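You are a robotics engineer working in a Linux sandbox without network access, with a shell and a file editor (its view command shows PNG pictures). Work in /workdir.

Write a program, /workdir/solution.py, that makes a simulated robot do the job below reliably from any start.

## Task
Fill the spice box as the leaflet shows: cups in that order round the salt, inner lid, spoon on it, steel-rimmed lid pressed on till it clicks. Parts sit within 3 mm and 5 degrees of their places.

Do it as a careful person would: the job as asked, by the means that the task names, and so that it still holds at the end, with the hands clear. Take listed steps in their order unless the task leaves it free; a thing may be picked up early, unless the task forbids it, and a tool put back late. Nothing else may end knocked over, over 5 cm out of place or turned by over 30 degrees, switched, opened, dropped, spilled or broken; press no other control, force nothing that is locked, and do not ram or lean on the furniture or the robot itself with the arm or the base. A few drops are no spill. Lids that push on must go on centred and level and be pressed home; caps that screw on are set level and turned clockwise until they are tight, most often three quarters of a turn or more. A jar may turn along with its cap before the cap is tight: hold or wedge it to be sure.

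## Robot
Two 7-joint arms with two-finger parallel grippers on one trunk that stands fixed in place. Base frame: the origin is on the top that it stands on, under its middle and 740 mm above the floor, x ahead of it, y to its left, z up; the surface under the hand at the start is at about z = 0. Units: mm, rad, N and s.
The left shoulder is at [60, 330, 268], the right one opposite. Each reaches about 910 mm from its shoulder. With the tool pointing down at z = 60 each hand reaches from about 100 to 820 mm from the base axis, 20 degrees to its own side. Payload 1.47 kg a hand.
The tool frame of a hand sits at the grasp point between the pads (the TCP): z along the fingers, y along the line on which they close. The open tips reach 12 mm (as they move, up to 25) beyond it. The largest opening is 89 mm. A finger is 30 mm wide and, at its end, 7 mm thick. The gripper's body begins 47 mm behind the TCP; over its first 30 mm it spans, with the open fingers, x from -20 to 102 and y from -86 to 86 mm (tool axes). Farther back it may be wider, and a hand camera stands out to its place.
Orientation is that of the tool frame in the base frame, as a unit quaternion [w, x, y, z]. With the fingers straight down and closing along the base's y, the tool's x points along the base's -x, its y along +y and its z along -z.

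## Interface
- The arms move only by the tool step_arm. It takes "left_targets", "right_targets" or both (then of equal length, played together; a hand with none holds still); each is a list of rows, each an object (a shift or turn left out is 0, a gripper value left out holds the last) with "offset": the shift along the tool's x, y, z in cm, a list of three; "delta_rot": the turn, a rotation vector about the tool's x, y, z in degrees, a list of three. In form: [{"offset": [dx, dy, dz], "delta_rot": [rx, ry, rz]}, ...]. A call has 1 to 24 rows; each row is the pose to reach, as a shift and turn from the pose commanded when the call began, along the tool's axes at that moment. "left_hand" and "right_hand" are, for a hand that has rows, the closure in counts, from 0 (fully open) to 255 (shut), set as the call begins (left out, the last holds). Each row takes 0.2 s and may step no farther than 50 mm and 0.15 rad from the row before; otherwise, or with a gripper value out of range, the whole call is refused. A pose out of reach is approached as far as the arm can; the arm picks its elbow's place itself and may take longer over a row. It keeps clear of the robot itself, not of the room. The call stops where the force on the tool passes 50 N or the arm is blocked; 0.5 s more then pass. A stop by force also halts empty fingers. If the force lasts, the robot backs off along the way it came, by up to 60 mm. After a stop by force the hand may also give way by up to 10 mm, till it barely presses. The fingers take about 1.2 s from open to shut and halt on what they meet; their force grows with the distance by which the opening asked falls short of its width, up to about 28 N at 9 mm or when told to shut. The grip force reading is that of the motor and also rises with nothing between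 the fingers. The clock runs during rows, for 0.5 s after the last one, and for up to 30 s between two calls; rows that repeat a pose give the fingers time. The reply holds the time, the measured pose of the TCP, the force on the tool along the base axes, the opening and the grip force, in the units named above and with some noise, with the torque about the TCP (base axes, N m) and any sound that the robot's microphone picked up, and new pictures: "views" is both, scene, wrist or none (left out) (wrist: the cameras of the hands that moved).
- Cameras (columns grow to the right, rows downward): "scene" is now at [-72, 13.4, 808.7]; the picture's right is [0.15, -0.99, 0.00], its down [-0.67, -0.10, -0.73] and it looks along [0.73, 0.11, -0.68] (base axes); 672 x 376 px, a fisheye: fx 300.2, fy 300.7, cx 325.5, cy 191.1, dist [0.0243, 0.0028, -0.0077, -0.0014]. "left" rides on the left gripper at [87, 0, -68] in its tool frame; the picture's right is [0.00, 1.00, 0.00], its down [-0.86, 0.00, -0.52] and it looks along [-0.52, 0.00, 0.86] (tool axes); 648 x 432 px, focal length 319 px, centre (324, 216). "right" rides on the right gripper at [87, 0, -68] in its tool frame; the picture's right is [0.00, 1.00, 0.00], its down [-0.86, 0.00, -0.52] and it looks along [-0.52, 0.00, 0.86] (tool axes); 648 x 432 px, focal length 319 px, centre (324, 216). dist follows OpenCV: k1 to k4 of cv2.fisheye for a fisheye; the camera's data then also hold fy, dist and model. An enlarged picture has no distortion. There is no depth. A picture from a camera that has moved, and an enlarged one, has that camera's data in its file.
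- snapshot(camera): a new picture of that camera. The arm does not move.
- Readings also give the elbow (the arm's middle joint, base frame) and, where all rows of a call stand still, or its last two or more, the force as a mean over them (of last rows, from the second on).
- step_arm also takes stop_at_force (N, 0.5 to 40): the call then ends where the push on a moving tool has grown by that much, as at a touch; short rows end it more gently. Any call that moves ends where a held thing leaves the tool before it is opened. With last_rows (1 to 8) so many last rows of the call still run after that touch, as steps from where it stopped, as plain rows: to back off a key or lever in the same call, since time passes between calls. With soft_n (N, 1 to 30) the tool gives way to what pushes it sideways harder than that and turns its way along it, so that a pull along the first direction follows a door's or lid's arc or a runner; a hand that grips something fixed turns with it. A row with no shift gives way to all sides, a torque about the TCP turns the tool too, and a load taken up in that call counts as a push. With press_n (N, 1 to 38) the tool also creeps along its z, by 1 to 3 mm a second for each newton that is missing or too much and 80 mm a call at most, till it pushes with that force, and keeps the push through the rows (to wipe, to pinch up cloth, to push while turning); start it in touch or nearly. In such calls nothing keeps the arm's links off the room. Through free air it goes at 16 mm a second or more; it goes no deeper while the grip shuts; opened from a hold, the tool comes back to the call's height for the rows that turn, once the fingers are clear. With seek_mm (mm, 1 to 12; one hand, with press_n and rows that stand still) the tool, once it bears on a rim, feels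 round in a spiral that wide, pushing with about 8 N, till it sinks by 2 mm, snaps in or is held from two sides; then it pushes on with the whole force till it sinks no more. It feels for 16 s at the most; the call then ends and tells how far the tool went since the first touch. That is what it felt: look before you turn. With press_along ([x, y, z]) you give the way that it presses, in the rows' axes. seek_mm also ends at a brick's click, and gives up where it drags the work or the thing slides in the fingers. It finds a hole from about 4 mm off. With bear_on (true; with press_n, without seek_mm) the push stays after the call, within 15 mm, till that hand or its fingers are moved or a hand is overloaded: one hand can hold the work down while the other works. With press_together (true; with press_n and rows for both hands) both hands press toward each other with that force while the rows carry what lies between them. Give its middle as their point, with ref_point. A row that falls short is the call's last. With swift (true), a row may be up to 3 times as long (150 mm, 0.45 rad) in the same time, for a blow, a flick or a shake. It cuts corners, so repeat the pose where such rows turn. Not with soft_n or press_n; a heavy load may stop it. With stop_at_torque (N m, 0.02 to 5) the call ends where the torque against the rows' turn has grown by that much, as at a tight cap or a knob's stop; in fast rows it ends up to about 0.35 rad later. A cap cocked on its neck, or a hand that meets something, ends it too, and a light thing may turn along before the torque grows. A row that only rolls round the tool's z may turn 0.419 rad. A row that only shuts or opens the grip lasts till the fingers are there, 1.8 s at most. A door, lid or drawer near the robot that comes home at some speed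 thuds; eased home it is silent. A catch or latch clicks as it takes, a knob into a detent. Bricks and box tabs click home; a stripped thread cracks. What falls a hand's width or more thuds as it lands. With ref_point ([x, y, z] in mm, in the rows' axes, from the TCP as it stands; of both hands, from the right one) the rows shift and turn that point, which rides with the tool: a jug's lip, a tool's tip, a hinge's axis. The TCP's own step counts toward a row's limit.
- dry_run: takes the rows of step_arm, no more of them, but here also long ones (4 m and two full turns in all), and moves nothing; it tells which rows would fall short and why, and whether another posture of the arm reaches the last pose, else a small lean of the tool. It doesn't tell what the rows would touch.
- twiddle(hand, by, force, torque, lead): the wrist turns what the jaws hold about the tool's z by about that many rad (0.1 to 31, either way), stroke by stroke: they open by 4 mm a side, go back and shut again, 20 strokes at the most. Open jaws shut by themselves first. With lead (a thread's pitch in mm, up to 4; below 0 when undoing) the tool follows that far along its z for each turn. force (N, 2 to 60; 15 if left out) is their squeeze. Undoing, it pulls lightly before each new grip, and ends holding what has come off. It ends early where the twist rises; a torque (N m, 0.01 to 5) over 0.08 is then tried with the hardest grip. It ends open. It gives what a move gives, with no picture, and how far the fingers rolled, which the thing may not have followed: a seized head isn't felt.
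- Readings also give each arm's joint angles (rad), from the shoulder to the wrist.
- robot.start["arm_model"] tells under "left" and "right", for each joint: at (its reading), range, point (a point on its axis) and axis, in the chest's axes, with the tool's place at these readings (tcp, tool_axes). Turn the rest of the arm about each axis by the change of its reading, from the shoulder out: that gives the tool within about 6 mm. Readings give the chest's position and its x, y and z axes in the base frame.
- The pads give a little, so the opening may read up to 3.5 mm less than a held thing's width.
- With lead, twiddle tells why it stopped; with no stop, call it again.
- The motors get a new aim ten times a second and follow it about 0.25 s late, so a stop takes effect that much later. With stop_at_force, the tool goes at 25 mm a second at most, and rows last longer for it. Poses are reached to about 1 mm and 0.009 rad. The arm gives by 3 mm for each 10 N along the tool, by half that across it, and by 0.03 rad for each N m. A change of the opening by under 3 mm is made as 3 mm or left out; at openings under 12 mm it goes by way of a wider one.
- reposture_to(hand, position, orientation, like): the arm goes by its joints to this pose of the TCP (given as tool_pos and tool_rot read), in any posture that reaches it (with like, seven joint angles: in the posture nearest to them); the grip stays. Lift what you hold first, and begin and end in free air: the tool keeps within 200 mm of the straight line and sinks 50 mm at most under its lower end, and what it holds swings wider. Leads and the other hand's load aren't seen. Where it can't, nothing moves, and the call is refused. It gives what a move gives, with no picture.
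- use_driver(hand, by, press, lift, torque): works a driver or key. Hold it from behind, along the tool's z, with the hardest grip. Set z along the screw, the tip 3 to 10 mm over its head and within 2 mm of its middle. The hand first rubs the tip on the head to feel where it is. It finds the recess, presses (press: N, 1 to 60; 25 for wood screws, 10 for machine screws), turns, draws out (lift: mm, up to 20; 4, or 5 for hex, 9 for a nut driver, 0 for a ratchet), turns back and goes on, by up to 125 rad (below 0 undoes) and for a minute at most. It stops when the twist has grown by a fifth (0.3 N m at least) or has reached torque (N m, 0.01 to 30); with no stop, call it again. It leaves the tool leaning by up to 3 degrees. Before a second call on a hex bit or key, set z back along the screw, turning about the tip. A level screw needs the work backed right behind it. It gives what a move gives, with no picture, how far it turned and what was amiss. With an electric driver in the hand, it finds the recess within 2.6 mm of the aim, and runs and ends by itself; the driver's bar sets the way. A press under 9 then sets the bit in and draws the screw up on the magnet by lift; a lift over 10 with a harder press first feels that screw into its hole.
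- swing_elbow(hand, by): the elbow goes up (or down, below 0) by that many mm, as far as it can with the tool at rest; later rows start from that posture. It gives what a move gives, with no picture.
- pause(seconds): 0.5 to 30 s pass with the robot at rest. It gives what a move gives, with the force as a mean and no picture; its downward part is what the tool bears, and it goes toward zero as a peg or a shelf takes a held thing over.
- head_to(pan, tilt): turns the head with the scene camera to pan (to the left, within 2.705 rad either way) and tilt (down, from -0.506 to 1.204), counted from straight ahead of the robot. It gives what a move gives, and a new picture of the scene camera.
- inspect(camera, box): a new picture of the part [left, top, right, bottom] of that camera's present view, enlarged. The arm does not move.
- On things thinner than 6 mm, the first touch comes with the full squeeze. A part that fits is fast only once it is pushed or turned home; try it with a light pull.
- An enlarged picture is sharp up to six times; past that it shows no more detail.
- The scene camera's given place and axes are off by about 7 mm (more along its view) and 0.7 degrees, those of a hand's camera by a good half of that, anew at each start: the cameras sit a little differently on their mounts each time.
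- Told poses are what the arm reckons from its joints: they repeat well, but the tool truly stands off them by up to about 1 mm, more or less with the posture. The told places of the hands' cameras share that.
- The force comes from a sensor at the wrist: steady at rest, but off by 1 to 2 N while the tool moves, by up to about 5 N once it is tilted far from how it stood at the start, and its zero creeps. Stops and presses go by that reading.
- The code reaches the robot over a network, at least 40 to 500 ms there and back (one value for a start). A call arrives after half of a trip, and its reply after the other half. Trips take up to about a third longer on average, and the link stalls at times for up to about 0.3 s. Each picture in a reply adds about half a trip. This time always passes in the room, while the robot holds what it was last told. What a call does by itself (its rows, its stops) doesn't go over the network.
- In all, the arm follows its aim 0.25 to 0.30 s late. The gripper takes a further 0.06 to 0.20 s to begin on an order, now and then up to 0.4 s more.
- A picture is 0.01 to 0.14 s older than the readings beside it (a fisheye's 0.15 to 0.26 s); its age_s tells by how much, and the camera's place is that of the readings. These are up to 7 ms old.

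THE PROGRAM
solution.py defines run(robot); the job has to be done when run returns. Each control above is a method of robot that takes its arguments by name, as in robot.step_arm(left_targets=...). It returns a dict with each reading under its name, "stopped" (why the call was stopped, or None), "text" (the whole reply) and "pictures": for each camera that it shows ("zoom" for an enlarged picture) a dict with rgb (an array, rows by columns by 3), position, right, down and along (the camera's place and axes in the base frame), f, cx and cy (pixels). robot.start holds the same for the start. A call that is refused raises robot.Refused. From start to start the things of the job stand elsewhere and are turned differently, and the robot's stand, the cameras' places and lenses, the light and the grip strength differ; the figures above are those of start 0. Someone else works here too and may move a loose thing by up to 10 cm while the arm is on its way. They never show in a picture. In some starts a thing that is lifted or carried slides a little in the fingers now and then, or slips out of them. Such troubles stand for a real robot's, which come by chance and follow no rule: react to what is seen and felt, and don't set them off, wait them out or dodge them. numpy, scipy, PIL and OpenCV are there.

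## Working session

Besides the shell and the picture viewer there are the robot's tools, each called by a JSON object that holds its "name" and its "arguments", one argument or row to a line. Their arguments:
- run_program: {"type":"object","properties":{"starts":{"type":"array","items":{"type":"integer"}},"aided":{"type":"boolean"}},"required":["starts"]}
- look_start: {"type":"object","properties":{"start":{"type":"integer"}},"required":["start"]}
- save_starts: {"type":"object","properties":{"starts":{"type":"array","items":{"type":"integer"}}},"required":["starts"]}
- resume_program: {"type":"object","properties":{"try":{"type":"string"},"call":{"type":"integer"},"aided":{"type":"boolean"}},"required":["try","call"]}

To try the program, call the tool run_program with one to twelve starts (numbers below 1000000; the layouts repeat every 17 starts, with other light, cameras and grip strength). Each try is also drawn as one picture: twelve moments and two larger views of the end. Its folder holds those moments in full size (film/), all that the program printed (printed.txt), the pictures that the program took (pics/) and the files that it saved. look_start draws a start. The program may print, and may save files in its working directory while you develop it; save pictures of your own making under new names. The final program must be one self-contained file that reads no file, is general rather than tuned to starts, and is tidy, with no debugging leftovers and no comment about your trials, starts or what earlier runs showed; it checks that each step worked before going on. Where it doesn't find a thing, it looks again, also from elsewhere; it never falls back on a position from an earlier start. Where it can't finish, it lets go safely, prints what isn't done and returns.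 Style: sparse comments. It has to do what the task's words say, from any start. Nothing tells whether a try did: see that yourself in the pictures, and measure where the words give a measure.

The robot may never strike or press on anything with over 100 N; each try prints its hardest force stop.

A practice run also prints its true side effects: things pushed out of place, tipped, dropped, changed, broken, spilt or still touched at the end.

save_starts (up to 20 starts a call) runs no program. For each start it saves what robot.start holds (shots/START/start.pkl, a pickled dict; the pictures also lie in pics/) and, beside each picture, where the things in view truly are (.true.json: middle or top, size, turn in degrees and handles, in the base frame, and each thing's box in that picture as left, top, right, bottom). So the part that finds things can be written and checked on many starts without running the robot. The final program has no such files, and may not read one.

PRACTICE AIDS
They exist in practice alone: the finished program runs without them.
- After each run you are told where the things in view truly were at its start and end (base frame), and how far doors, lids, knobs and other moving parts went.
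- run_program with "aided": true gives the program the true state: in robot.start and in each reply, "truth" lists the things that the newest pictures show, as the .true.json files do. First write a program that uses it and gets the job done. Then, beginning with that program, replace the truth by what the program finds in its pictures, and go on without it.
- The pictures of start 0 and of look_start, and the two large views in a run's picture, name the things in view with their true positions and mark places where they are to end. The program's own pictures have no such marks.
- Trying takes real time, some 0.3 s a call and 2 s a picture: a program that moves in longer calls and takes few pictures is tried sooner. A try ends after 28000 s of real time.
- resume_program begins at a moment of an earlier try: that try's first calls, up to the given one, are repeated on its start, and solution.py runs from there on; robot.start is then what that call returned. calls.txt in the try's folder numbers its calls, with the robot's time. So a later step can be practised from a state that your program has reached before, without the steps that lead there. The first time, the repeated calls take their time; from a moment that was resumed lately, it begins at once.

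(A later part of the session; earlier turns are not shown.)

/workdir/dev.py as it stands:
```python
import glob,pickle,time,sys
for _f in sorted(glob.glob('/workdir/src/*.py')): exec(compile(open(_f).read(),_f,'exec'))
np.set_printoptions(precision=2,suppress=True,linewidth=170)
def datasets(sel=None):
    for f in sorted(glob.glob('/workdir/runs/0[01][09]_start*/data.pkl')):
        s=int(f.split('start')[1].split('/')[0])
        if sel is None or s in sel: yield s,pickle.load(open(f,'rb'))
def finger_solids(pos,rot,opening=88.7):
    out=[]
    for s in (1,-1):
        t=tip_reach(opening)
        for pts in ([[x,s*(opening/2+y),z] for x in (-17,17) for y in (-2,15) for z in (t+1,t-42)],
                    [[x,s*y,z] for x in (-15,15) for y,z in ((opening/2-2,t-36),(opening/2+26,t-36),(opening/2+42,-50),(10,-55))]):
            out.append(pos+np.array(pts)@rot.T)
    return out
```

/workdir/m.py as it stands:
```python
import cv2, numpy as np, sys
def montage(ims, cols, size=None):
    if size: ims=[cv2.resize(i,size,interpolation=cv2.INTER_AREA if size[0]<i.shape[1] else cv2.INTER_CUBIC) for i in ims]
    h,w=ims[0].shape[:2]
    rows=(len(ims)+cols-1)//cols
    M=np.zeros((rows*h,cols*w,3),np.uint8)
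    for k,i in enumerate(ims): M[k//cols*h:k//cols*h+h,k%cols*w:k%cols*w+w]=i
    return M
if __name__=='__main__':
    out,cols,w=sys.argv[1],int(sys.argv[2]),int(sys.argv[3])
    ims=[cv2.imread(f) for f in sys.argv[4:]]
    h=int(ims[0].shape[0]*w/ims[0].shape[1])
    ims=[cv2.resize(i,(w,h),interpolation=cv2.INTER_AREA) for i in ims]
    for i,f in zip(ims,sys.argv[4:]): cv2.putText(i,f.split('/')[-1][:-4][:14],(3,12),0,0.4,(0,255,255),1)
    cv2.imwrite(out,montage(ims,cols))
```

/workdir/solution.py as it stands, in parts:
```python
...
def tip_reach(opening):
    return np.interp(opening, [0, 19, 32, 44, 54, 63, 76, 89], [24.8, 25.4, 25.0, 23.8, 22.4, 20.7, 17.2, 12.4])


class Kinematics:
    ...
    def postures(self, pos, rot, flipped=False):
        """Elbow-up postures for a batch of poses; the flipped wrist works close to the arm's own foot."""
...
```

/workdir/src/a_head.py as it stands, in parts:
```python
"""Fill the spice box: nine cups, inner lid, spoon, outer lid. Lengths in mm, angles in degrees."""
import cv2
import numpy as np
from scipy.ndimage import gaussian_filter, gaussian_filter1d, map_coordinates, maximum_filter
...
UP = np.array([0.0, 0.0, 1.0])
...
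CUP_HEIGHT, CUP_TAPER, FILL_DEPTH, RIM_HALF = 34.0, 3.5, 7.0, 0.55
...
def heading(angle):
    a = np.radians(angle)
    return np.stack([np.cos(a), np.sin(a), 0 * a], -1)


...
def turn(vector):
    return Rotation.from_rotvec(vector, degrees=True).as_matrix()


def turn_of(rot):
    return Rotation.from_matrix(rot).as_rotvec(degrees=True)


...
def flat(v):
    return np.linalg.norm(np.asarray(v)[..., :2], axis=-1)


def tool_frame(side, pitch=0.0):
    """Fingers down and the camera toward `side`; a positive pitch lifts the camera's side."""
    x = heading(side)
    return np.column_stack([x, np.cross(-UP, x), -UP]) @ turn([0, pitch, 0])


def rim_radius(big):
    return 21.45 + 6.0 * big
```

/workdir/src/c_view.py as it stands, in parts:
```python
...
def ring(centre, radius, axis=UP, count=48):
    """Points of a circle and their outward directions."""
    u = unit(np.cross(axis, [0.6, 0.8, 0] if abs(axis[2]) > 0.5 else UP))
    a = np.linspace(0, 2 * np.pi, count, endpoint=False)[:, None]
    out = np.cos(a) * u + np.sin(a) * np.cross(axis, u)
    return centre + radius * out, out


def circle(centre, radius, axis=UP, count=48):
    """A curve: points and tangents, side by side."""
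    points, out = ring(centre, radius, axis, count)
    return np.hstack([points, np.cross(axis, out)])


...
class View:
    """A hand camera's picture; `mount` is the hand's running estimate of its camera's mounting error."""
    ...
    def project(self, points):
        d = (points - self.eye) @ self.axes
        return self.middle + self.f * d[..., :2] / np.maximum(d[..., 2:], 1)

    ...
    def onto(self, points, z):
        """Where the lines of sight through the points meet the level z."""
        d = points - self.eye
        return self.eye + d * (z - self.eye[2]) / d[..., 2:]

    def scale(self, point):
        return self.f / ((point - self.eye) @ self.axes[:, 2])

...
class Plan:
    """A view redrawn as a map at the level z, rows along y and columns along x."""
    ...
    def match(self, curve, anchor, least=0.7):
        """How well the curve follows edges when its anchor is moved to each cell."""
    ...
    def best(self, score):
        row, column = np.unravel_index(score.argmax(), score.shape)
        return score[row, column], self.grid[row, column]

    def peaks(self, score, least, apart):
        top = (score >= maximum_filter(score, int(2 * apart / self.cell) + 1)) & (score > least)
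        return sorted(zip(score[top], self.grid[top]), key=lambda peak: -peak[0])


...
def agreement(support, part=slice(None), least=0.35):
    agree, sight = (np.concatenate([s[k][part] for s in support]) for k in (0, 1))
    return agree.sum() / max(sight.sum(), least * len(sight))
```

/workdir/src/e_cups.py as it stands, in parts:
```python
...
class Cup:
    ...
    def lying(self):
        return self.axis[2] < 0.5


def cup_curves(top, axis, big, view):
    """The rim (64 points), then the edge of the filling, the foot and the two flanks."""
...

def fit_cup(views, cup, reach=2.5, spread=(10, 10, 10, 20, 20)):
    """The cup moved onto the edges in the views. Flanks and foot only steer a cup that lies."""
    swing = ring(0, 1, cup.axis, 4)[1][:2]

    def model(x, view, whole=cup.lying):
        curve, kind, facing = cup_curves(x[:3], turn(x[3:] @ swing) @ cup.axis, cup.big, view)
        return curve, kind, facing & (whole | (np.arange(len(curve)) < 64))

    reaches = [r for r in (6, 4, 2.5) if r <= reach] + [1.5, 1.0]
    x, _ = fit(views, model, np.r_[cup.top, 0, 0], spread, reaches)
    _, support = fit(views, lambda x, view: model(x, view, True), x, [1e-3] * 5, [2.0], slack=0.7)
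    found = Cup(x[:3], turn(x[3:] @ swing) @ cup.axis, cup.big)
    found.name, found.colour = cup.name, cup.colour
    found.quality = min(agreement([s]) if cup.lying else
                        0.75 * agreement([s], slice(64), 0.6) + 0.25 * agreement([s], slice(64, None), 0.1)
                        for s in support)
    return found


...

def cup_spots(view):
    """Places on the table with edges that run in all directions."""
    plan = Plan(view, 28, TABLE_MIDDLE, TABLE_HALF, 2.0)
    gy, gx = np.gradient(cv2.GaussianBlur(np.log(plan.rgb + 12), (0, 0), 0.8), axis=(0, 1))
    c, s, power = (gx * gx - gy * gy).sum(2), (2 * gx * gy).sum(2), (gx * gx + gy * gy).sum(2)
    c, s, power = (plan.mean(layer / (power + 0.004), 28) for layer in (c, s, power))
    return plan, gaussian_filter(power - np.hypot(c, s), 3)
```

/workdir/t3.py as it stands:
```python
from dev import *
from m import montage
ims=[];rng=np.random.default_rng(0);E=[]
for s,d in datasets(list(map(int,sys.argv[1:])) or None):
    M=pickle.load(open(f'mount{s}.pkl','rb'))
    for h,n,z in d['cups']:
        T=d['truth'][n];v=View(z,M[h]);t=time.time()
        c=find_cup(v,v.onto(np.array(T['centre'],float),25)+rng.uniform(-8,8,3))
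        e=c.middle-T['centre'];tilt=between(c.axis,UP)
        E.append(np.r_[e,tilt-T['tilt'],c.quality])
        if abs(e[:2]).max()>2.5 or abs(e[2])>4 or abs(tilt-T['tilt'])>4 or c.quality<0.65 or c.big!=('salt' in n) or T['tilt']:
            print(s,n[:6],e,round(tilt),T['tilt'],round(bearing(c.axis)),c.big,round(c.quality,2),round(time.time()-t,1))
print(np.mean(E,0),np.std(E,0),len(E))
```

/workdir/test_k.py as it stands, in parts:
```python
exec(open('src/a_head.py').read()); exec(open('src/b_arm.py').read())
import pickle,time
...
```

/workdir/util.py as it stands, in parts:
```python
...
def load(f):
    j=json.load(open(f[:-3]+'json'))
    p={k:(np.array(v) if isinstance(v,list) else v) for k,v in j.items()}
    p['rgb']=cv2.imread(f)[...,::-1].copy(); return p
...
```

View /workdir/v.png

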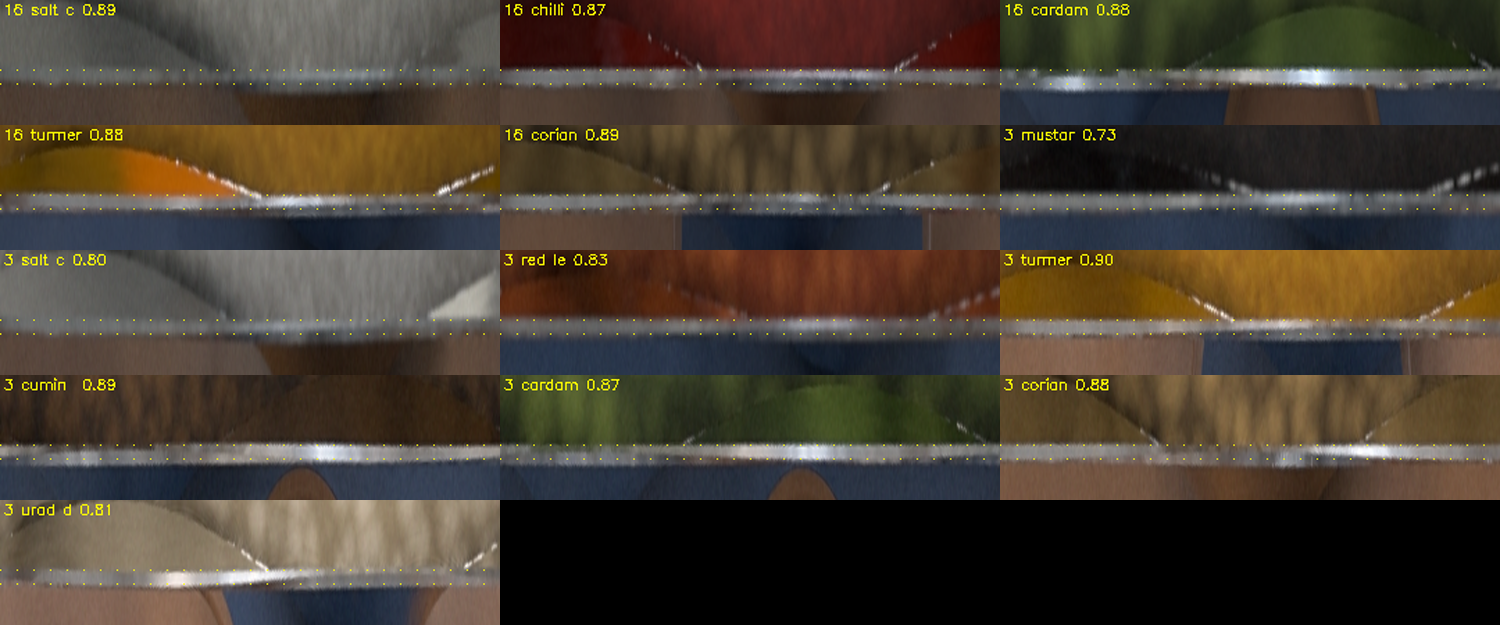

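```bash
cd /workdir && sed -i 's/return 21.45 + 6.0 \* big/return 21.5 + 6.0 * big/' src/a_head.py && python3 - <<'E'
s=open('src/e_cups.py').read()
old=s[s.index("def fit_cup"):s.index("def cup_spots")]
new='''def fit_cup(views, cup, reach=2.5, lean=12.0):
    """The cup moved onto the edges in the views. Flanks and foot only steer a cup that lies."""
    swing = ring(0, 1, cup.axis, 4)[1][:2]

    def model(x, view, whole=cup.lying):
        curve, kind, facing = cup_curves(x[:3], turn(x[3:] @ swing) @ cup.axis, cup.big, view)
        return curve, kind, facing & (whole | (np.arange(len(curve)) < 64))

    reaches = [r for r in (6, 4, 2.5) if r <= reach] + [1.5, 1.0]
    x, _ = fit(views, model, np.r_[cup.top, 0, 0], [10, 10, 1.5 if cup.lying else 8, lean, lean], reaches)
    _, support = fit(views, lambda x, view: model(x, view, True), x, [1e-3] * 5, [1.5], slack=0.5)
    found = Cup(x[:3], turn(x[3:] @ swing) @ cup.axis, cup.big)
    found.name, found.colour = cup.name, cup.colour
    found.quality = min(agreement([s]) if cup.lying else
                        0.75 * agreement([s], slice(64), 0.6) + 0.25 * agreement([s], slice(64, None), 0.1)
                        for s in support)
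    return found


def best_cup(views, guesses, reach=2.5):
    """An upright cup is the likeliest reading of a rim, which on its own allows two."""
    found = [fit_cup(views, cup, reach, 0.2 if cup.axis[2] == 1 else 12) for cup in guesses]
    return max(found, key=lambda cup: cup.quality + 0.04 * (cup.axis[2] > 0.999))


def find_cup(view, near, sizes=(False, True), within=25):
    """The cup whose middle lies near a point: upright, leaning or lying."""
    plan = Plan(view, 25, near, within + 50, 0.8)
    anchor = np.r_[near[:2], 25]
    inside = flat(plan.grid - anchor) < within
    guesses = []
    for tilt, heights, sides, keep in ((0, (17, 29), [0], 2), (25, [23], range(0, 360, 20), 3), (84, [20], range(0, 360, 15), 2)):
        scored = []
        for big, height, side in itertools.product(sizes, heights, sides):
            axis = np.cos(np.radians(tilt)) * UP + np.sin(np.radians(tilt)) * heading(side)
            lift, height = CUP_HEIGHT / 2 * axis, height + 6 * big * flat(axis)
            curve, _, facing = cup_curves(view.onto(anchor, height) + lift, axis, big, view)
            value, place = plan.best(plan.match(curve[facing], anchor) * inside)
            scored.append((value, Cup(view.onto(place, height) + lift, axis, big)))
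        guesses += [cup for _, cup in sorted(scored, key=lambda s: -s[0])[:keep]]
    return best_cup([view], guesses)


'''
s=s.replace(old,new)
open('src/e_cups.py','w').write(s)
s=open('src/a_head.py').read()
s=s.replace("import cv2\n","import itertools\n\nimport cv2\n")
open('src/a_head.py','w').write(s)
E
sed -i "s/ or T\['tilt'\]:/ or T['tilt']>60:/; s/>2.5 or abs(e\[2\])>4/>3.5 or abs(e[2])>5/" t3.py; python3 t3.py &
cat > t5.py <<'E'
from dev import *
from m import montage
ims=[]
for s,d in datasets([16,12,7,2]):
    M=pickle.load(open(f'mount{s}.pkl','rb'))
    for h,pose,p in d['survey']:
        v=View(p,M[h],finger_solids(*pose))
        plan,sc=cup_spots(v)
        im=(plan.rgb*plan.clear[...,None]).astype('u1')[...,::-1].copy()
        for val,at in plan.peaks(sc*plan.clear,0.05,20):
            u=((at[:2]-plan.origin)/2).astype(int)
            cv2.circle(im,tuple(map(int,u)),3,(0,255,255));cv2.putText(im,f'{val*100:.0f}',(int(u[0])+8,int(u[1])),0,.5,(0,255,0))
        ims.append(im[200:] if h=='left' else im[:521])
cv2.imwrite('v.png',montage(ims[:8],4))
E
python3 t5.py; wait
```

```text
13 salt c [-7.99  2.29 -1.85] 31 0 -16 True 0.83 0.8
16 mustar [-0.3   1.22  1.1 ] 85 84 176 False 0.62 0.8
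16 urad d [0.79 0.24 1.55] 83 83 -85 False 0.67 0.8
2 salt c [-9.26  3.47 -0.28] 34 0 -21 True 0.77 0.8
33 mustar [-1.34 -0.52  1.31] 85 84 176 False 0.62 0.8
33 urad d [0.71 2.08 1.33] 83 83 -86 False 0.69 0.8
4 urad d [ 3.69 -1.62  1.88] 2 0 67 False 0.77 0.9
50 mustar [-1.61  0.25  1.52] 85 84 176 False 0.67 0.9
50 urad d [-0.81  0.53  1.23] 83 83 -85 False 0.64 0.8
7 mustar [ 1.54 -3.58  3.28] 0 0 45 False 0.85 0.8
7 chilli [-1.2  -4.15 -2.36] 0 0 66 False 0.82 0.8
[-0.37 -0.01  0.41  0.53  0.85] [1.6  1.19 1.99 4.02 0.06] 128
```

View /workdir/v.png

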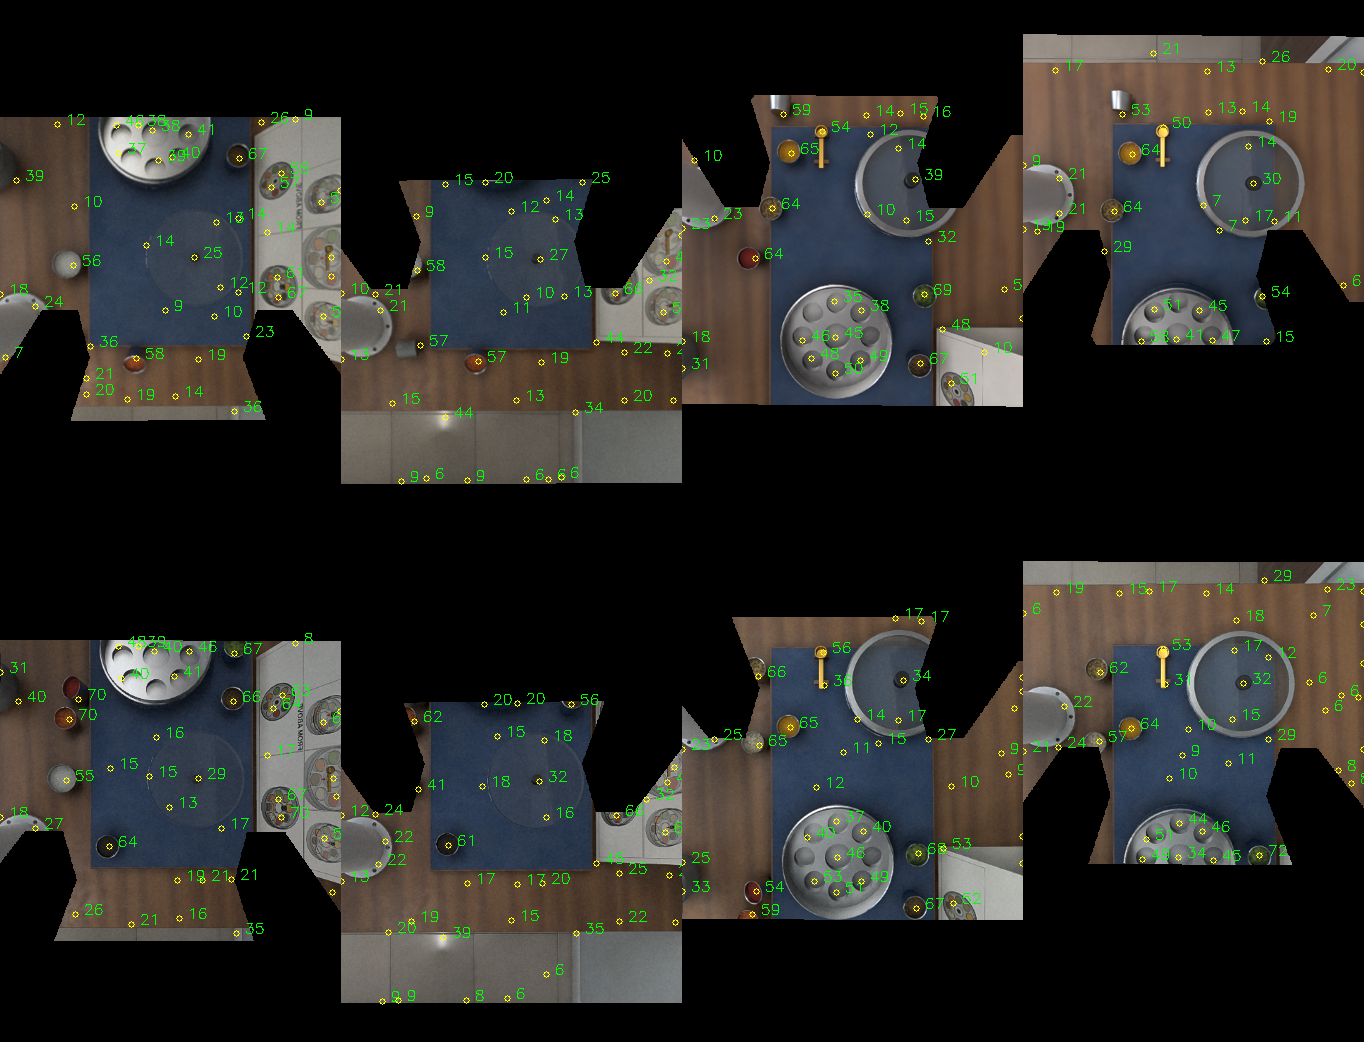

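```bash
cd /workdir
python3 - <<'E'
s=open('src/a_head.py').read()
s=s.replace('''def tool_frame(side, pitch=0.0):''','''def frame(pos, rot=np.eye(3)):
    pose = np.zeros(np.broadcast_shapes(np.shape(pos)[:-1], np.shape(rot)[:-2]) + (4, 4))
    pose[..., :3, :3], pose[..., :3, 3], pose[..., 3, 3] = rot, pos, 1
    return pose


def shifted(pose, by):
    return frame(by) @ pose


def apply(pose, points):
    return points @ np.swapaxes(pose[..., :3, :3], -1, -2) + pose[..., None, :3, 3]


def tool_frame(side, pitch=0.0):''')
open('src/a_head.py','w').write(s)
E
cat > src/f_hand.py <<'E'


# ---------------------------------------------------------------- hands

def finger_solids(opening):
    """Corners of the fingers and their links, in the tool's frame."""
    tip, gap = tip_reach(opening), opening / 2
    finger = [[x, gap + y, z] for x in (-16, 16) for y, z in ((-1, tip + 1), (8, tip + 1), (15, tip - 12), (15, tip - 42), (-1, tip - 42))]
    link = [[x, y, z] for x in (-15, 15) for y, z in ((gap - 2, tip - 36), (gap + 26, tip - 36), (gap + 42, -50), (10, -55))]
    return [np.array(solid) * [1, side, 1] for solid in (finger, link) for side in (1, -1)]


class Hand:
    def __init__(self, robot, name):
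        self.robot, self.name = robot, name
        start = robot.start
        self.kin = Kinematics(start['arm_model'][name], np.array(start['chest position']), start['chest axes'])
        self.mount = np.zeros(6)
        self.read(start)

    def read(self, reply):
        w, x, y, z = reply[self.name + '_tool_rot']
        self.pose = frame(reply[self.name + '_tool_pos'], Rotation.from_quat([x, y, z, w]).as_matrix())
        self.q = np.array(reply[self.name + '_joint angles'])
        self.width = reply[self.name + '_grip_width']
        self.reply = reply
        return reply

    def rows(self, poses):
        local = np.linalg.inv(self.pose) @ poses
        return {self.name + '_targets': [{'offset': (p[:3, 3] / 10).tolist(), 'delta_rot': turn_of(p[:3, :3]).tolist()}
                                         for p in local]}

    def reaches(self, poses):
        return 'fall short' not in self.robot.dry_run(**self.rows(poses))['text']

    def follow(self, poses, step=45.0, opening=None, **options):
        """Goes through the poses in straight lines; gives the reason if it was stopped."""
        dense, last = [], self.pose
        for pose in poses:
            shift, spin = pose[:3, 3] - last[:3, 3], turn_of(pose[:3, :3] @ last[:3, :3].T)
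            count = int(max(np.linalg.norm(shift) / step, np.linalg.norm(spin) / 7.5)) + 1
            dense += [frame(last[:3, 3] + t * shift, turn(t * spin) @ last[:3, :3]) for t in np.arange(1, count + 1) / count]
            last = pose
        if opening is not None:
            options[self.name + '_hand'] = int(np.clip((88.7 - opening) / 0.349, 0, 255))
        for part in np.array_split(np.array(dense), (len(dense) + 21) // 22):
            if self.read(self.robot.step_arm(**self.rows(part), **options))['stopped']:
                return self.reply['stopped']

    def grip(self, opening):
        self.follow([self.pose], opening=opening)

    def jump(self, pose, like):
        x, y, z, w = Rotation.from_matrix(pose[:3, :3]).as_quat().tolist()
        self.read(self.robot.reposture_to(hand=self.name, position=pose[:3, 3].tolist(), orientation=[w, x, y, z],
                                          like=like.tolist()))

    def view(self, picture):
        return View(picture, self.mount, [apply(self.pose, solid) for solid in finger_solids(self.width)])

    def look(self):
        return self.view(self.read(self.robot.snapshot(camera=self.name))['pictures'][self.name])

    def zoom(self, view, point, radius):
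        half = np.clip(radius * view.scale(point), view.size[1] / 12, view.size[1] / 2) * view.size / view.size[1]
        middle = np.clip(view.project(point), half, view.size - half)
        box = np.rint(np.r_[middle - half, middle + half]).astype(int).tolist()
        return self.view(self.robot.inspect(camera=self.name, box=box)['pictures']['zoom'])
E
cat > exp1.py <<'E'

import pickle
def run(robot):
    H={h:Hand(robot,h) for h in ('left','right')}; T={}; out=[]
    def note(r):
        for t in r.get('truth',[]): T[t['name']]=t
    note(robot.start)
    def goto(h,pos,rot):
        q,ok=h.kin.postures(np.array([pos],float),rot[None]); assert ok[0]
        h.jump(frame(pos,rot),q[0])
    def snap(h,tag):
        v=h.look(); note(h.reply); out.append((tag,h.name,h.pose,h.width,h.reply['pictures'][h.name],dict(T))); return v
    def zoom(h,v,p,r,tag):
        z=h.zoom(v,np.array(p,float),r)
    def say(h,tag): print(tag,h.pose[:3,3].round(1),h.width,h.reply[h.name+'_wrist_force'],h.reply['stopped'],[l for l in h.reply['text'].split('\n') if 'sound' in l.lower() or 'click' in l.lower()])
    L,R=H['left'],H['right']
    goto(R,[250,-500,330],tool_frame(-45))
    box=np.array(T['round spice box']['centre'],float)
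    def lid(h,name,tipz,w,side):
        c=np.array(T[name]['centre'],float)
        rot=tool_frame(side,-25); goto(h,[c[0],c[1],0]+130*UP+90*heading(side),rot); v=snap(h,name+' side'); zoom(h,v,c+10*UP,40,''); zoom(h,v,c+100*heading(side+90),30,'')
        goto(h,[c[0],c[1],200],tool_frame(side)); snap(h,name+' hover')
        h.follow([frame([c[0],c[1],tipz+25+30],tool_frame(side))],opening=w+25); snap(h,name+' near')
        h.follow([frame([c[0],c[1],tipz+25],tool_frame(side))],stop_at_force=4); say(h,'down')
        h.grip(0); say(h,'grip'); snap(h,name+' gripped')
        h.follow([shifted(h.pose,100*UP)]); say(h,'lift'); snap(h,name+' lifted'); print(T[name])
        return c
    lid(L,'flat inner lid',19,16,0)
    d=np.array(T['flat inner lid']['centre'])-L.pose[:3,3]
    L.follow([frame([box[0]-d[0],box[1]-d[1],144],tool_frame(0))]); L.follow([frame([box[0]-d[0],box[1]-d[1],104],tool_frame(0))]); snap(L,'inner over'); print(T['flat inner lid'],box)
    L.follow([shifted(L.pose,-50*UP)],step=2,stop_at_force=4); say(L,'set'); snap(L,'inner set'); print(T['flat inner lid'])
    L.grip(45); L.follow([shifted(L.pose,100*UP)],opening=89); snap(L,'inner done'); print(T['flat inner lid'],T['round spice box'])
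    goto(L,[250,500,330],tool_frame(45))
    c=np.array(T['brass spice spoon']['centre'],float)
    goto(R,c+[60,0,100],tool_frame(0,-25)); v=snap(R,'spoon side'); zoom(R,v,c,40,'')
    goto(R,c+[0,0,170],tool_frame(-90)); v=snap(R,'spoon hover'); zoom(R,v,c,50,'')
    R.follow([frame(c+[0,0,50],tool_frame(-90))],opening=36); snap(R,'spoon near')
    R.follow([frame([c[0],c[1]-2,25+17],tool_frame(-90))],stop_at_force=4); say(R,'down')
    R.grip(0); say(R,'grip'); snap(R,'spoon gripped')
    R.follow([shifted(R.pose,100*UP)]); say(R,'lift'); snap(R,'spoon lifted'); print(T['brass spice spoon'])
    R.follow([frame([box[0]-50.3,box[1]-2,142],tool_frame(-90))]); R.follow([shifted(R.pose,-40*UP)]); snap(R,'spoon over')
    R.follow([shifted(R.pose,-45*UP)],step=2,stop_at_force=3); say(R,'set'); snap(R,'spoon set'); print(T['brass spice spoon'])
    R.grip(25); R.follow([shifted(R.pose,100*UP)],opening=89); snap(R,'spoon done'); print(T['brass spice spoon'])
    lid(R,'deep window lid',45,25,0)
    d=np.array(T['deep window lid']['centre'])-R.pose[:3,3]
    R.follow([frame([box[0]-d[0],box[1]-d[1],170],tool_frame(0))]); R.follow([frame([box[0]-d[0],box[1]-d[1],135],tool_frame(0))]); snap(R,'outer over'); print(T['deep window lid'])
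    R.follow([shifted(R.pose,-45*UP)],step=2,stop_at_force=5); say(R,'set'); snap(R,'outer set'); print(T['deep window lid'])
    for f in (15,25,35):
        R.read(robot.step_arm(right_targets=[{}]*10,press_n=f)); say(R,'press'); print(R.reply['text']); snap(R,'outer pressed'); print(T['deep window lid'])
    R.grip(55); R.follow([shifted(R.pose,100*UP)],opening=89); snap(R,'outer done'); print(T['deep window lid'])
    pickle.dump(out,open('lids.pkl','wb'))
E
cat src/*.py exp1.py > solution.py
```

```text
(no output)
```

{"name": "run_program", "arguments": {
  "starts": [0],
  "aided": true
}}

```text
start 0: the program crashed; ended at 8 s after 3 calls; force stops 0; side effects: spices leaflet is still touched; picture: runs/011_start0/film.png
truly, at the start (base frame, mm): round spice box middle [340.0, -50.0, 37.0], turned -90.0 degrees; turmeric cup middle [215.0, -207.0, 29.0], turned 28.0 degrees; mustard seed cup middle [156.0, -17.0, 17.0], turned -114.0 degrees; chilli powder cup middle [184.0, 297.0, 23.0], turned -128.0 degrees; urad dal cup middle [179.0, -331.0, 17.0], turned 117.0 degrees; cumin seed cup middle [500.0, 0.0, 29.0], turned -90.0 degrees; red lentil cup middle [237.0, 146.0, 29.0], turned 2.0 degrees; cardamom cup middle [495.0, -65.0, 29.0], turned -103.0 degrees; coriander seed cup middle [286.0, -295.0, 29.0], turned 171.0 degrees; salt cup middle [301.0, 358.0, 29.0], turned 158.0 degrees; flat inner lid middle [420.0, 195.0, 22.0], turned -90.0 degrees; brass spice spoon middle [308.0, -428.0, 26.0], turned -90.0 degrees; deep window lid middle [485.0, -332.0, 36.0], turned 22.0 degrees; spice box leaflet middle [646.0, 161.0, 133.0], turned -90.0 degrees; blue work board middle [370.0, -50.0, 10.0], turned -90.0 degrees
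truly, at the end (base frame, mm): round spice box middle [340.0, -50.0, 37.0], turned -90.0 degrees; turmeric cup middle [215.0, -207.0, 29.0], turned 28.0 degrees; mustard seed cup middle [156.0, -17.0, 17.0], turned -114.0 degrees; chilli powder cup middle [184.0, 297.0, 23.0], turned -128.0 degrees; urad dal cup middle [179.0, -331.0, 17.0], turned 117.0 degrees; cumin seed cup middle [500.0, 0.0, 29.0], turned -90.0 degrees; red lentil cup middle [237.0, 146.0, 29.0], turned 2.0 degrees; cardamom cup middle [495.0, -65.0, 29.0], turned -103.0 degrees; coriander seed cup middle [286.0, -295.0, 29.0], turned 171.0 degrees; salt cup middle [301.0, 358.0, 29.0], turned 158.0 degrees; flat inner lid middle [420.0, 195.0, 22.0], turned -90.0 degrees; brass spice spoon middle [308.0, -428.0, 26.0], turned -90.0 degrees; deep window lid middle [485.0, -332.0, 36.0], turned 22.0 degrees; spice box leaflet middle [648.0, 162.0, 133.0], turned -90.0 degrees; blue work board middle [370.0, -50.0, 10.0], turned -90.0 degrees
Traceback (most recent call last):
  File "solution.py", line 633, in run
    lid(L,'flat inner lid',19,16,0)
    ~~~^^^^^^^^^^^^^^^^^^^^^^^^^^^^
  File "solution.py", line 626, in lid
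    rot=tool_frame(side,-25); goto(h,[c[0],c[1],0]+130*UP+90*heading(side),rot); v=snap(h,name+' side'); zoom(h,v,c+10*UP,40,''); zoom(h,v,c+100*heading(side+90),30,'')
                                                                                   ~~~~^^^^^^^^^^^^^^^^
  File "solution.py", line 617, in snap
    v=h.look(); note(h.reply); out.append((tag,h.name,h.pose,h.width,h.reply['pictures'][h.name],dict(T))); return v
  File "solution.py", line 599, in look
    return self.view(self.read(self.robot.snapshot(camera=self.name))['pictures'][self.name])
                     ~~~~~~~~~^^^^^^^^^^^^^^^^^^^^^^^^^^^^^^^^^^^^^^^
  File "solution.py", line 558, in read
    w, x, y, z = reply[self.name + '_tool_rot']
                 ~~~~~^^^^^^^^^^^^^^^^^^^^^^^^^
KeyError: 'left_tool_rot'
```

```bash
cd /workdir && sed -i "s/return self.view(self.read(self.robot.snapshot(camera=self.name))\['pictures'\]\[self.name\])/return self.view(self.robot.snapshot(camera=self.name)['pictures'][self.name])/" src/f_hand.py && python3 - <<'E'
s=open('exp1.py').read()
s=s.replace("v=h.look(); note(h.reply); out.append((tag,h.name,h.pose,h.width,h.reply['pictures'][h.name],dict(T))); return v","r=robot.snapshot(camera=h.name); p=r['pictures'][h.name]; note(r); out.append((tag,h.name,h.pose,h.width,p,dict(T))); return h.view(p)")
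s=s.replace("rot=tool_frame(side,-25); goto(h,[c[0],c[1],0]+130*UP+90*heading(side),rot); v=snap(h,name+' side'); zoom(h,v,c+10*UP,40,''); zoom(h,v,c+100*heading(side+90),30,'')",
"s=-90 if c[1]>0 else 90; rot=tool_frame(s,-20); goto(h,[c[0],c[1],0]+150*UP+110*heading(s),rot); v=snap(h,name+' side'); zoom(h,v,c+10*UP,40,''); zoom(h,v,c+100*heading(s+90),30,'')")
s=s.replace("lid(L,'flat inner lid',19,16,0)","lid(L,'flat inner lid',19,16,-60)").replace("144],tool_frame(0)","144],tool_frame(-60)").replace("104],tool_frame(0)","104],tool_frame(-60)")
open('exp1.py','w').write(s)
E
cat src/*.py exp1.py > solution.py
```

```text
(no output)
```

{"name": "run_program", "arguments": {
  "starts": [0],
  "aided": true
}}

```text
start 0: the program ran to its end; ended at 96 s after 74 calls; force stops 0; side effects: none; picture: runs/012_start0/film.png
truly, at the start (base frame, mm): round spice box middle [340.0, -50.0, 37.0], turned -90.0 degrees; turmeric cup middle [215.0, -207.0, 29.0], turned 28.0 degrees; mustard seed cup middle [156.0, -17.0, 17.0], turned -114.0 degrees; chilli powder cup middle [184.0, 297.0, 23.0], turned -128.0 degrees; urad dal cup middle [179.0, -331.0, 17.0], turned 117.0 degrees; cumin seed cup middle [500.0, 0.0, 29.0], turned -90.0 degrees; red lentil cup middle [237.0, 146.0, 29.0], turned 2.0 degrees; cardamom cup middle [495.0, -65.0, 29.0], turned -103.0 degrees; coriander seed cup middle [286.0, -295.0, 29.0], turned 171.0 degrees; salt cup middle [301.0, 358.0, 29.0], turned 158.0 degrees; flat inner lid middle [420.0, 195.0, 22.0], turned -90.0 degrees; brass spice spoon middle [308.0, -428.0, 26.0], turned -90.0 degrees; deep window lid middle [485.0, -332.0, 36.0], turned 22.0 degrees; spice box leaflet middle [646.0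, 161.0, 133.0], turned -90.0 degrees; blue work board middle [370.0, -50.0, 10.0], turned -90.0 degrees
truly, at the end (base frame, mm): round spice box middle [340.0, -49.0, 37.0], turned -90.0 degrees; turmeric cup middle [215.0, -207.0, 29.0], turned 28.0 degrees; mustard seed cup middle [156.0, -17.0, 17.0], turned -114.0 degrees; chilli powder cup middle [184.0, 297.0, 23.0], turned -128.0 degrees; urad dal cup middle [179.0, -331.0, 17.0], turned 117.0 degrees; cumin seed cup middle [500.0, 0.0, 29.0], turned -90.0 degrees; red lentil cup middle [237.0, 146.0, 29.0], turned 2.0 degrees; cardamom cup middle [495.0, -65.0, 29.0], turned -103.0 degrees; coriander seed cup middle [286.0, -295.0, 29.0], turned 171.0 degrees; salt cup middle [301.0, 358.0, 29.0], turned 158.0 degrees; flat inner lid middle [340.0, -50.0, 40.0], turned -90.0 degrees; brass spice spoon middle [290.0, -48.0, 39.0], turned -90.0 degrees; deep window lid middle [340.0, -49.0, 76.0], turned 22.0 degrees; blue work board middle [370.0, -50.0, 10.0], turned -90.0 degrees; spice box leaflet middle [646.0, 161.0, 133.0], turned -90.0 degrees
745]
heard: snap
{'name': 'deep window lid', 'centre': [340.0, -50.0, 76.0], 'size': [214.0, 214.0, 48.0], 'yaw': 22.0, 'tilt': 0, 'foot_top_z': [52.0, 100.0]}
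press [342.4 -49.6 103.4] 28.1 [-5.2, -7.4, 20.3] None []
t: 89.5
left_tool_pos: [249.7, 500.1, 329.9]
left_tool_rot: [-0.001, 0.924, 0.382, 0.001]
left_wrist_force: [-0.2, -0.2, 0.1]
left_mean force: [-0.24, -0.27, 0.09]
left_torque: [0.04, -0.04, 0.01]
left_grip_width: 88.4
left_gripper_force: 0.0
left_joint angles: [-0.705, -0.773, -0.016, 2.389, -0.012, 1.525, 0.068]
left_elbow: [-68.0, 221.9, 514.0]
right_tool_pos: [342.4, -49.6, 103.4]
right_tool_rot: [0.0, 1.0, -0.002, 0.004]
right_wrist_force: [-5.2, -7.4, 20.3]
right_mean force: [-6.44, -7.4, 19.6]
right_torque: [-0.17, 0.13, 0.0]
right_grip_width: 28.1
right_gripper_force: 28.0
right_joint angles: [0.309, -0.042, 0.476, 2.484, 0.023, 0.691, 0.771]
right_elbow: [85.1, -297.0, 563.0]
right joints allow a turn about the tool's z of: [2.269, -3.84]
chest position: [-0.1, -0.0, 268.0]
chest axes: [[1.0, 0.0, 0.0002], [0.0, 1.0, 0.0], [-0.0002, 0.0, 1.0]]
head pan, tilt: [0.152, 0.745]
{'name': 'deep window lid', 'centre': [340.0, -50.0, 76.0], 'size': [214.0, 214.0, 48.0], 'yaw': 22.0, 'tilt': 0, 'foot_top_z': [52.0, 100.0]}
press [342.6 -49.1 102.6] 27.5 [-9.2, -11.5, 32.1] None []
t: 92.4
left_tool_pos: [249.6, 500.1, 330.0]
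left_tool_rot: [-0.001, 0.924, 0.382, 0.001]
left_wrist_force: [-0.2, -0.3, 0.1]
left_mean force: [-0.23, -0.25, 0.07]
left_torque: [0.05, -0.03, 0.0]
left_grip_width: 88.4
left_gripper_force: 0.1
left_joint angles: [-0.705, -0.773, -0.016, 2.389, -0.012, 1.525, 0.068]
left_elbow: [-68.0, 221.9, 514.0]
right_tool_pos: [342.6, -49.1, 102.6]
right_tool_rot: [0.0, 1.0, -0.002, 0.002]
right_wrist_force: [-9.2, -11.5, 32.1]
right_mean force: [-9.34, -11.78, 32.39]
right_torque: [-0.23, 0.29, 0.0]
right_grip_width: 27.5
right_gripper_force: 27.7
right_joint angles: [0.307, -0.037, 0.476, 2.478, 0.021, 0.693, 0.77]
right_elbow: [87.0, -296.0, 562.9]
right joints allow a turn about the tool's z of: [2.269, -3.84]
chest position: [-0.1, -0.0, 268.0]
chest axes: [[1.0, 0.0, 0.0004], [0.0, 1.0, 0.0], [-0.0004, 0.0, 1.0]]
head pan, tilt: [0.152, 0.745]
{'name': 'deep window lid', 'centre': [341.0, -49.0, 76.0], 'size': [214.0, 214.0, 48.0], 'yaw': 22.0, 'tilt': 0, 'foot_top_z': [52.0, 100.0]}
{'name': 'deep window lid', 'centre': [340.0, -49.0, 76.0], 'size': [214.0, 214.0, 48.0], 'yaw': 22.0, 'tilt': 0, 'foot_top_z': [52.0, 100.0]}
```

```bash
cd /workdir && grep -v -E "^(left_|right|chest|head|t:)" runs/012_start0/printed.txt | cut -c1-260; cp runs/012_start0/lids.pkl . ; ls runs/012_start0/pics | grep png | tr '\n' ' '; python3 m.py v.png 4 400 $(ls runs/012_start0/pics/*.png | tail -n +4 | head -20)
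```

```text
down [419.8 194.3  43.8] 41.2 [0.2, 0.0, 0.2] None []
grip [419.9 194.3  43.9] 17.7 [0.3, -0.1, 0.1] None []
lift [419.7 194.8 143.4] 17.7 [-0.1, 0.1, -0.9] None []
{'name': 'flat inner lid', 'centre': [419.0, 195.0, 122.0], 'size': [197.0, 197.0, 21.0], 'yaw': -90.0, 'tilt': 0, 'foot_top_z': [111.0, 132.0]}
{'name': 'flat inner lid', 'centre': [340.0, -50.0, 81.0], 'size': [197.0, 197.0, 21.0], 'yaw': -90.0, 'tilt': 0, 'foot_top_z': [71.0, 92.0]} [340. -50.  37.]
set [340.8 -50.9  62.2] 17.7 [0.0, -0.3, 0.3] stopped in row 11 (left hand): the force on the tool changed by as much as was asked; the commanded pose now lies on the row's line, as far along as the tool got []
{'name': 'flat inner lid', 'centre': [340.0, -50.0, 40.0], 'size': [197.0, 197.0, 21.0], 'yaw': -90.0, 'tilt': 0, 'foot_top_z': [30.0, 51.0]}
{'name': 'flat inner lid', 'centre': [340.0, -50.0, 40.0], 'size': [197.0, 197.0, 21.0], 'yaw': -90.0, 'tilt': 0, 'foot_top_z': [30.0, 51.0]} {'name': 'round spice box', 'centre': [340.0, -50.0, 37.0], 'size': [212.0, 212.0, 50.0], 'yaw': -90.0, 'tilt': 0, 'fo
down [ 308.6 -429.8   42.2] 36.0 [0.0, 0.0, 0.1] None []
grip [ 308.4 -430.3   41.6] 8.7 [-0.2, 0.2, -0.5] None []
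lift [ 308.  -430.   142.2] 8.7 [0.2, 0.2, -0.2] None []
{'name': 'brass spice spoon', 'centre': [308.0, -428.0, 126.0], 'size': [82.0, 24.0, 11.0], 'yaw': -90.0, 'tilt': 0, 'foot_top_z': [120.0, 132.0]}
set [290.2 -51.3  58.2] 8.7 [0.1, 0.3, 0.6] stopped in row 11 (right hand): the force on the tool changed by as much as was asked; the commanded pose now lies on the row's line, as far along as the tool got []
{'name': 'brass spice spoon', 'centre': [290.0, -49.0, 42.0], 'size': [82.0, 24.0, 11.0], 'yaw': -90.0, 'tilt': 0, 'foot_top_z': [36.0, 48.0]}
{'name': 'brass spice spoon', 'centre': [289.0, -49.0, 39.0], 'size': [82.0, 24.0, 11.0], 'yaw': -90.0, 'tilt': 0, 'foot_top_z': [33.0, 44.0]}
down [ 484.6 -331.8   70. ] 50.8 [-0.1, 0.0, 0.1] None []
grip [ 484.7 -331.8   70.3] 28.1 [-0.3, -0.8, 0.5] None []
lift [ 484.1 -331.6  170.1] 28.1 [-0.4, -0.1, -1.9] None []
{'name': 'deep window lid', 'centre': [485.0, -332.0, 136.0], 'size': [214.0, 214.0, 48.0], 'yaw': 22.0, 'tilt': 0, 'foot_top_z': [112.0, 160.0]}
{'name': 'deep window lid', 'centre': [340.0, -50.0, 101.0], 'size': [214.0, 214.0, 48.0], 'yaw': 22.0, 'tilt': 0, 'foot_top_z': [77.0, 125.0]}
set [339.8 -49.6 111.7] 28.1 [-0.3, -0.1, -1.5] stopped in row 3 (right hand): the force on the tool changed by as much as was asked; the commanded pose now lies on the row's line, as far along as the tool got []
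{'name': 'deep window lid', 'centre': [340.0, -50.0, 77.0], 'size': [214.0, 214.0, 48.0], 'yaw': 22.0, 'tilt': 0, 'foot_top_z': [53.0, 101.0]}
press [339.7 -49.6 110. ] 28.1 [-5.4, -4.3, 12.3] None []
heard: snap
{'name': 'deep window lid', 'centre': [340.0, -50.0, 76.0], 'size': [214.0, 214.0, 48.0], 'yaw': 22.0, 'tilt': 0, 'foot_top_z': [52.0, 100.0]}
press [342.4 -49.6 103.4] 28.1 [-5.2, -7.4, 20.3] None []
{'name': 'deep window lid', 'centre': [340.0, -50.0, 76.0], 'size': [214.0, 214.0, 48.0], 'yaw': 22.0, 'tilt': 0, 'foot_top_z': [52.0, 100.0]}
press [342.6 -49.1 102.6] 27.5 [-9.2, -11.5, 32.1] None []
{'name': 'deep window lid', 'centre': [341.0, -49.0, 76.0], 'size': [214.0, 214.0, 48.0], 'yaw': 22.0, 'tilt': 0, 'foot_top_z': [52.0, 100.0]}
{'name': 'deep window lid', 'centre': [340.0, -49.0, 76.0], 'size': [214.0, 214.0, 48.0], 'yaw': 22.0, 'tilt': 0, 'foot_top_z': [52.0, 100.0]}
000_left.png 000_right.png 000_scene.png 004_left.png 005_zoom.png 006_zoom.png 008_left.png 011_left.png 014_left.png 017_left.png 020_left.png 024_left.png 028_left.png 032_right.png 033_zoom.png 035_right.png 036_zoom.png 039_right.png 042_right.png 045_right.png 049_right.png 053_right.png 056_right.png 059_right.png 060_zoom.png 061_zoom.png 063_right.png 065_right.png 069_right.png 071_right.png 075_right.png 079_right.png 081_right.png 084_right.png 086_right.png 090_right.png 
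```

View /workdir/v.png

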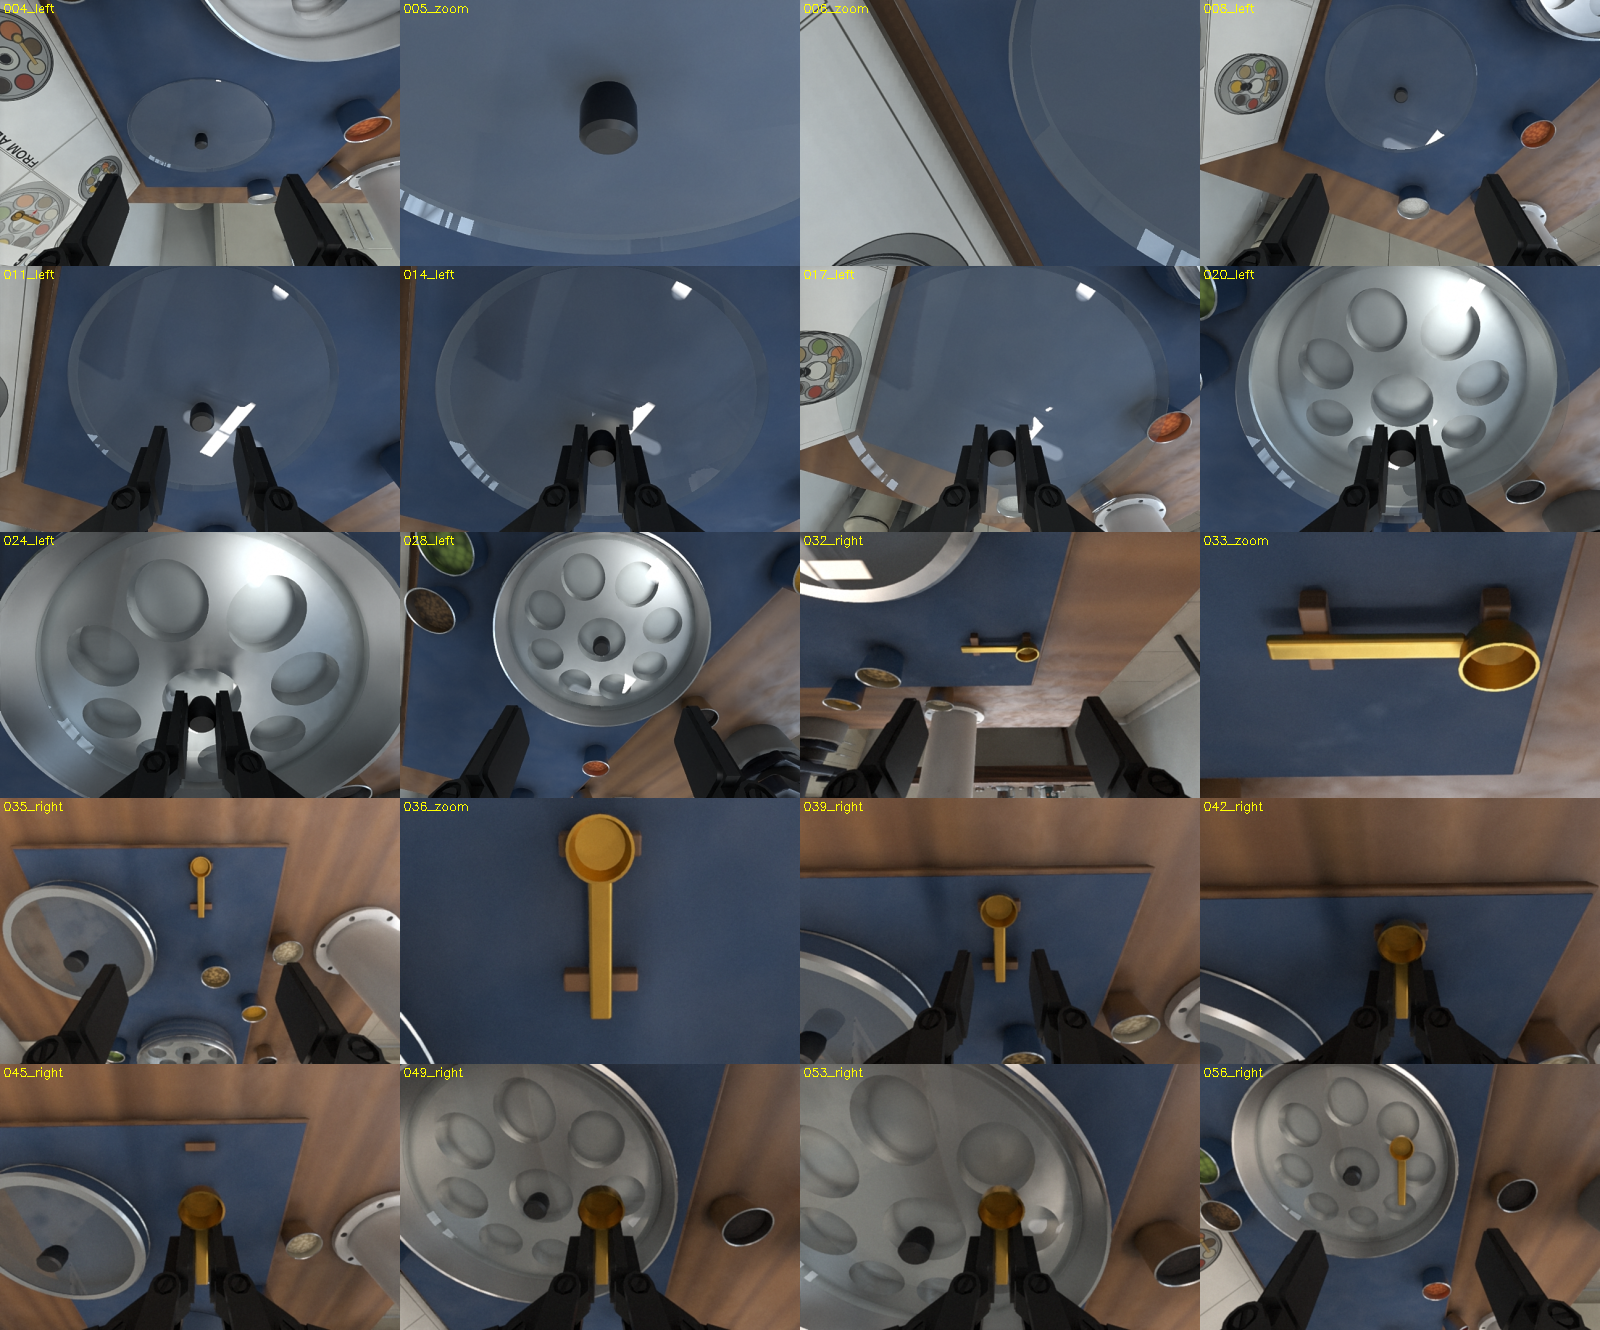

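```bash
cd /workdir/runs/012_start0/pics && python3 ../../../m.py /workdir/v.png 3 500 059_right.png 060_zoom.png 061_zoom.png 063_right.png 069_right.png 071_right.png 075_right.png 081_right.png 090_right.png
```

```text
(no output)
```

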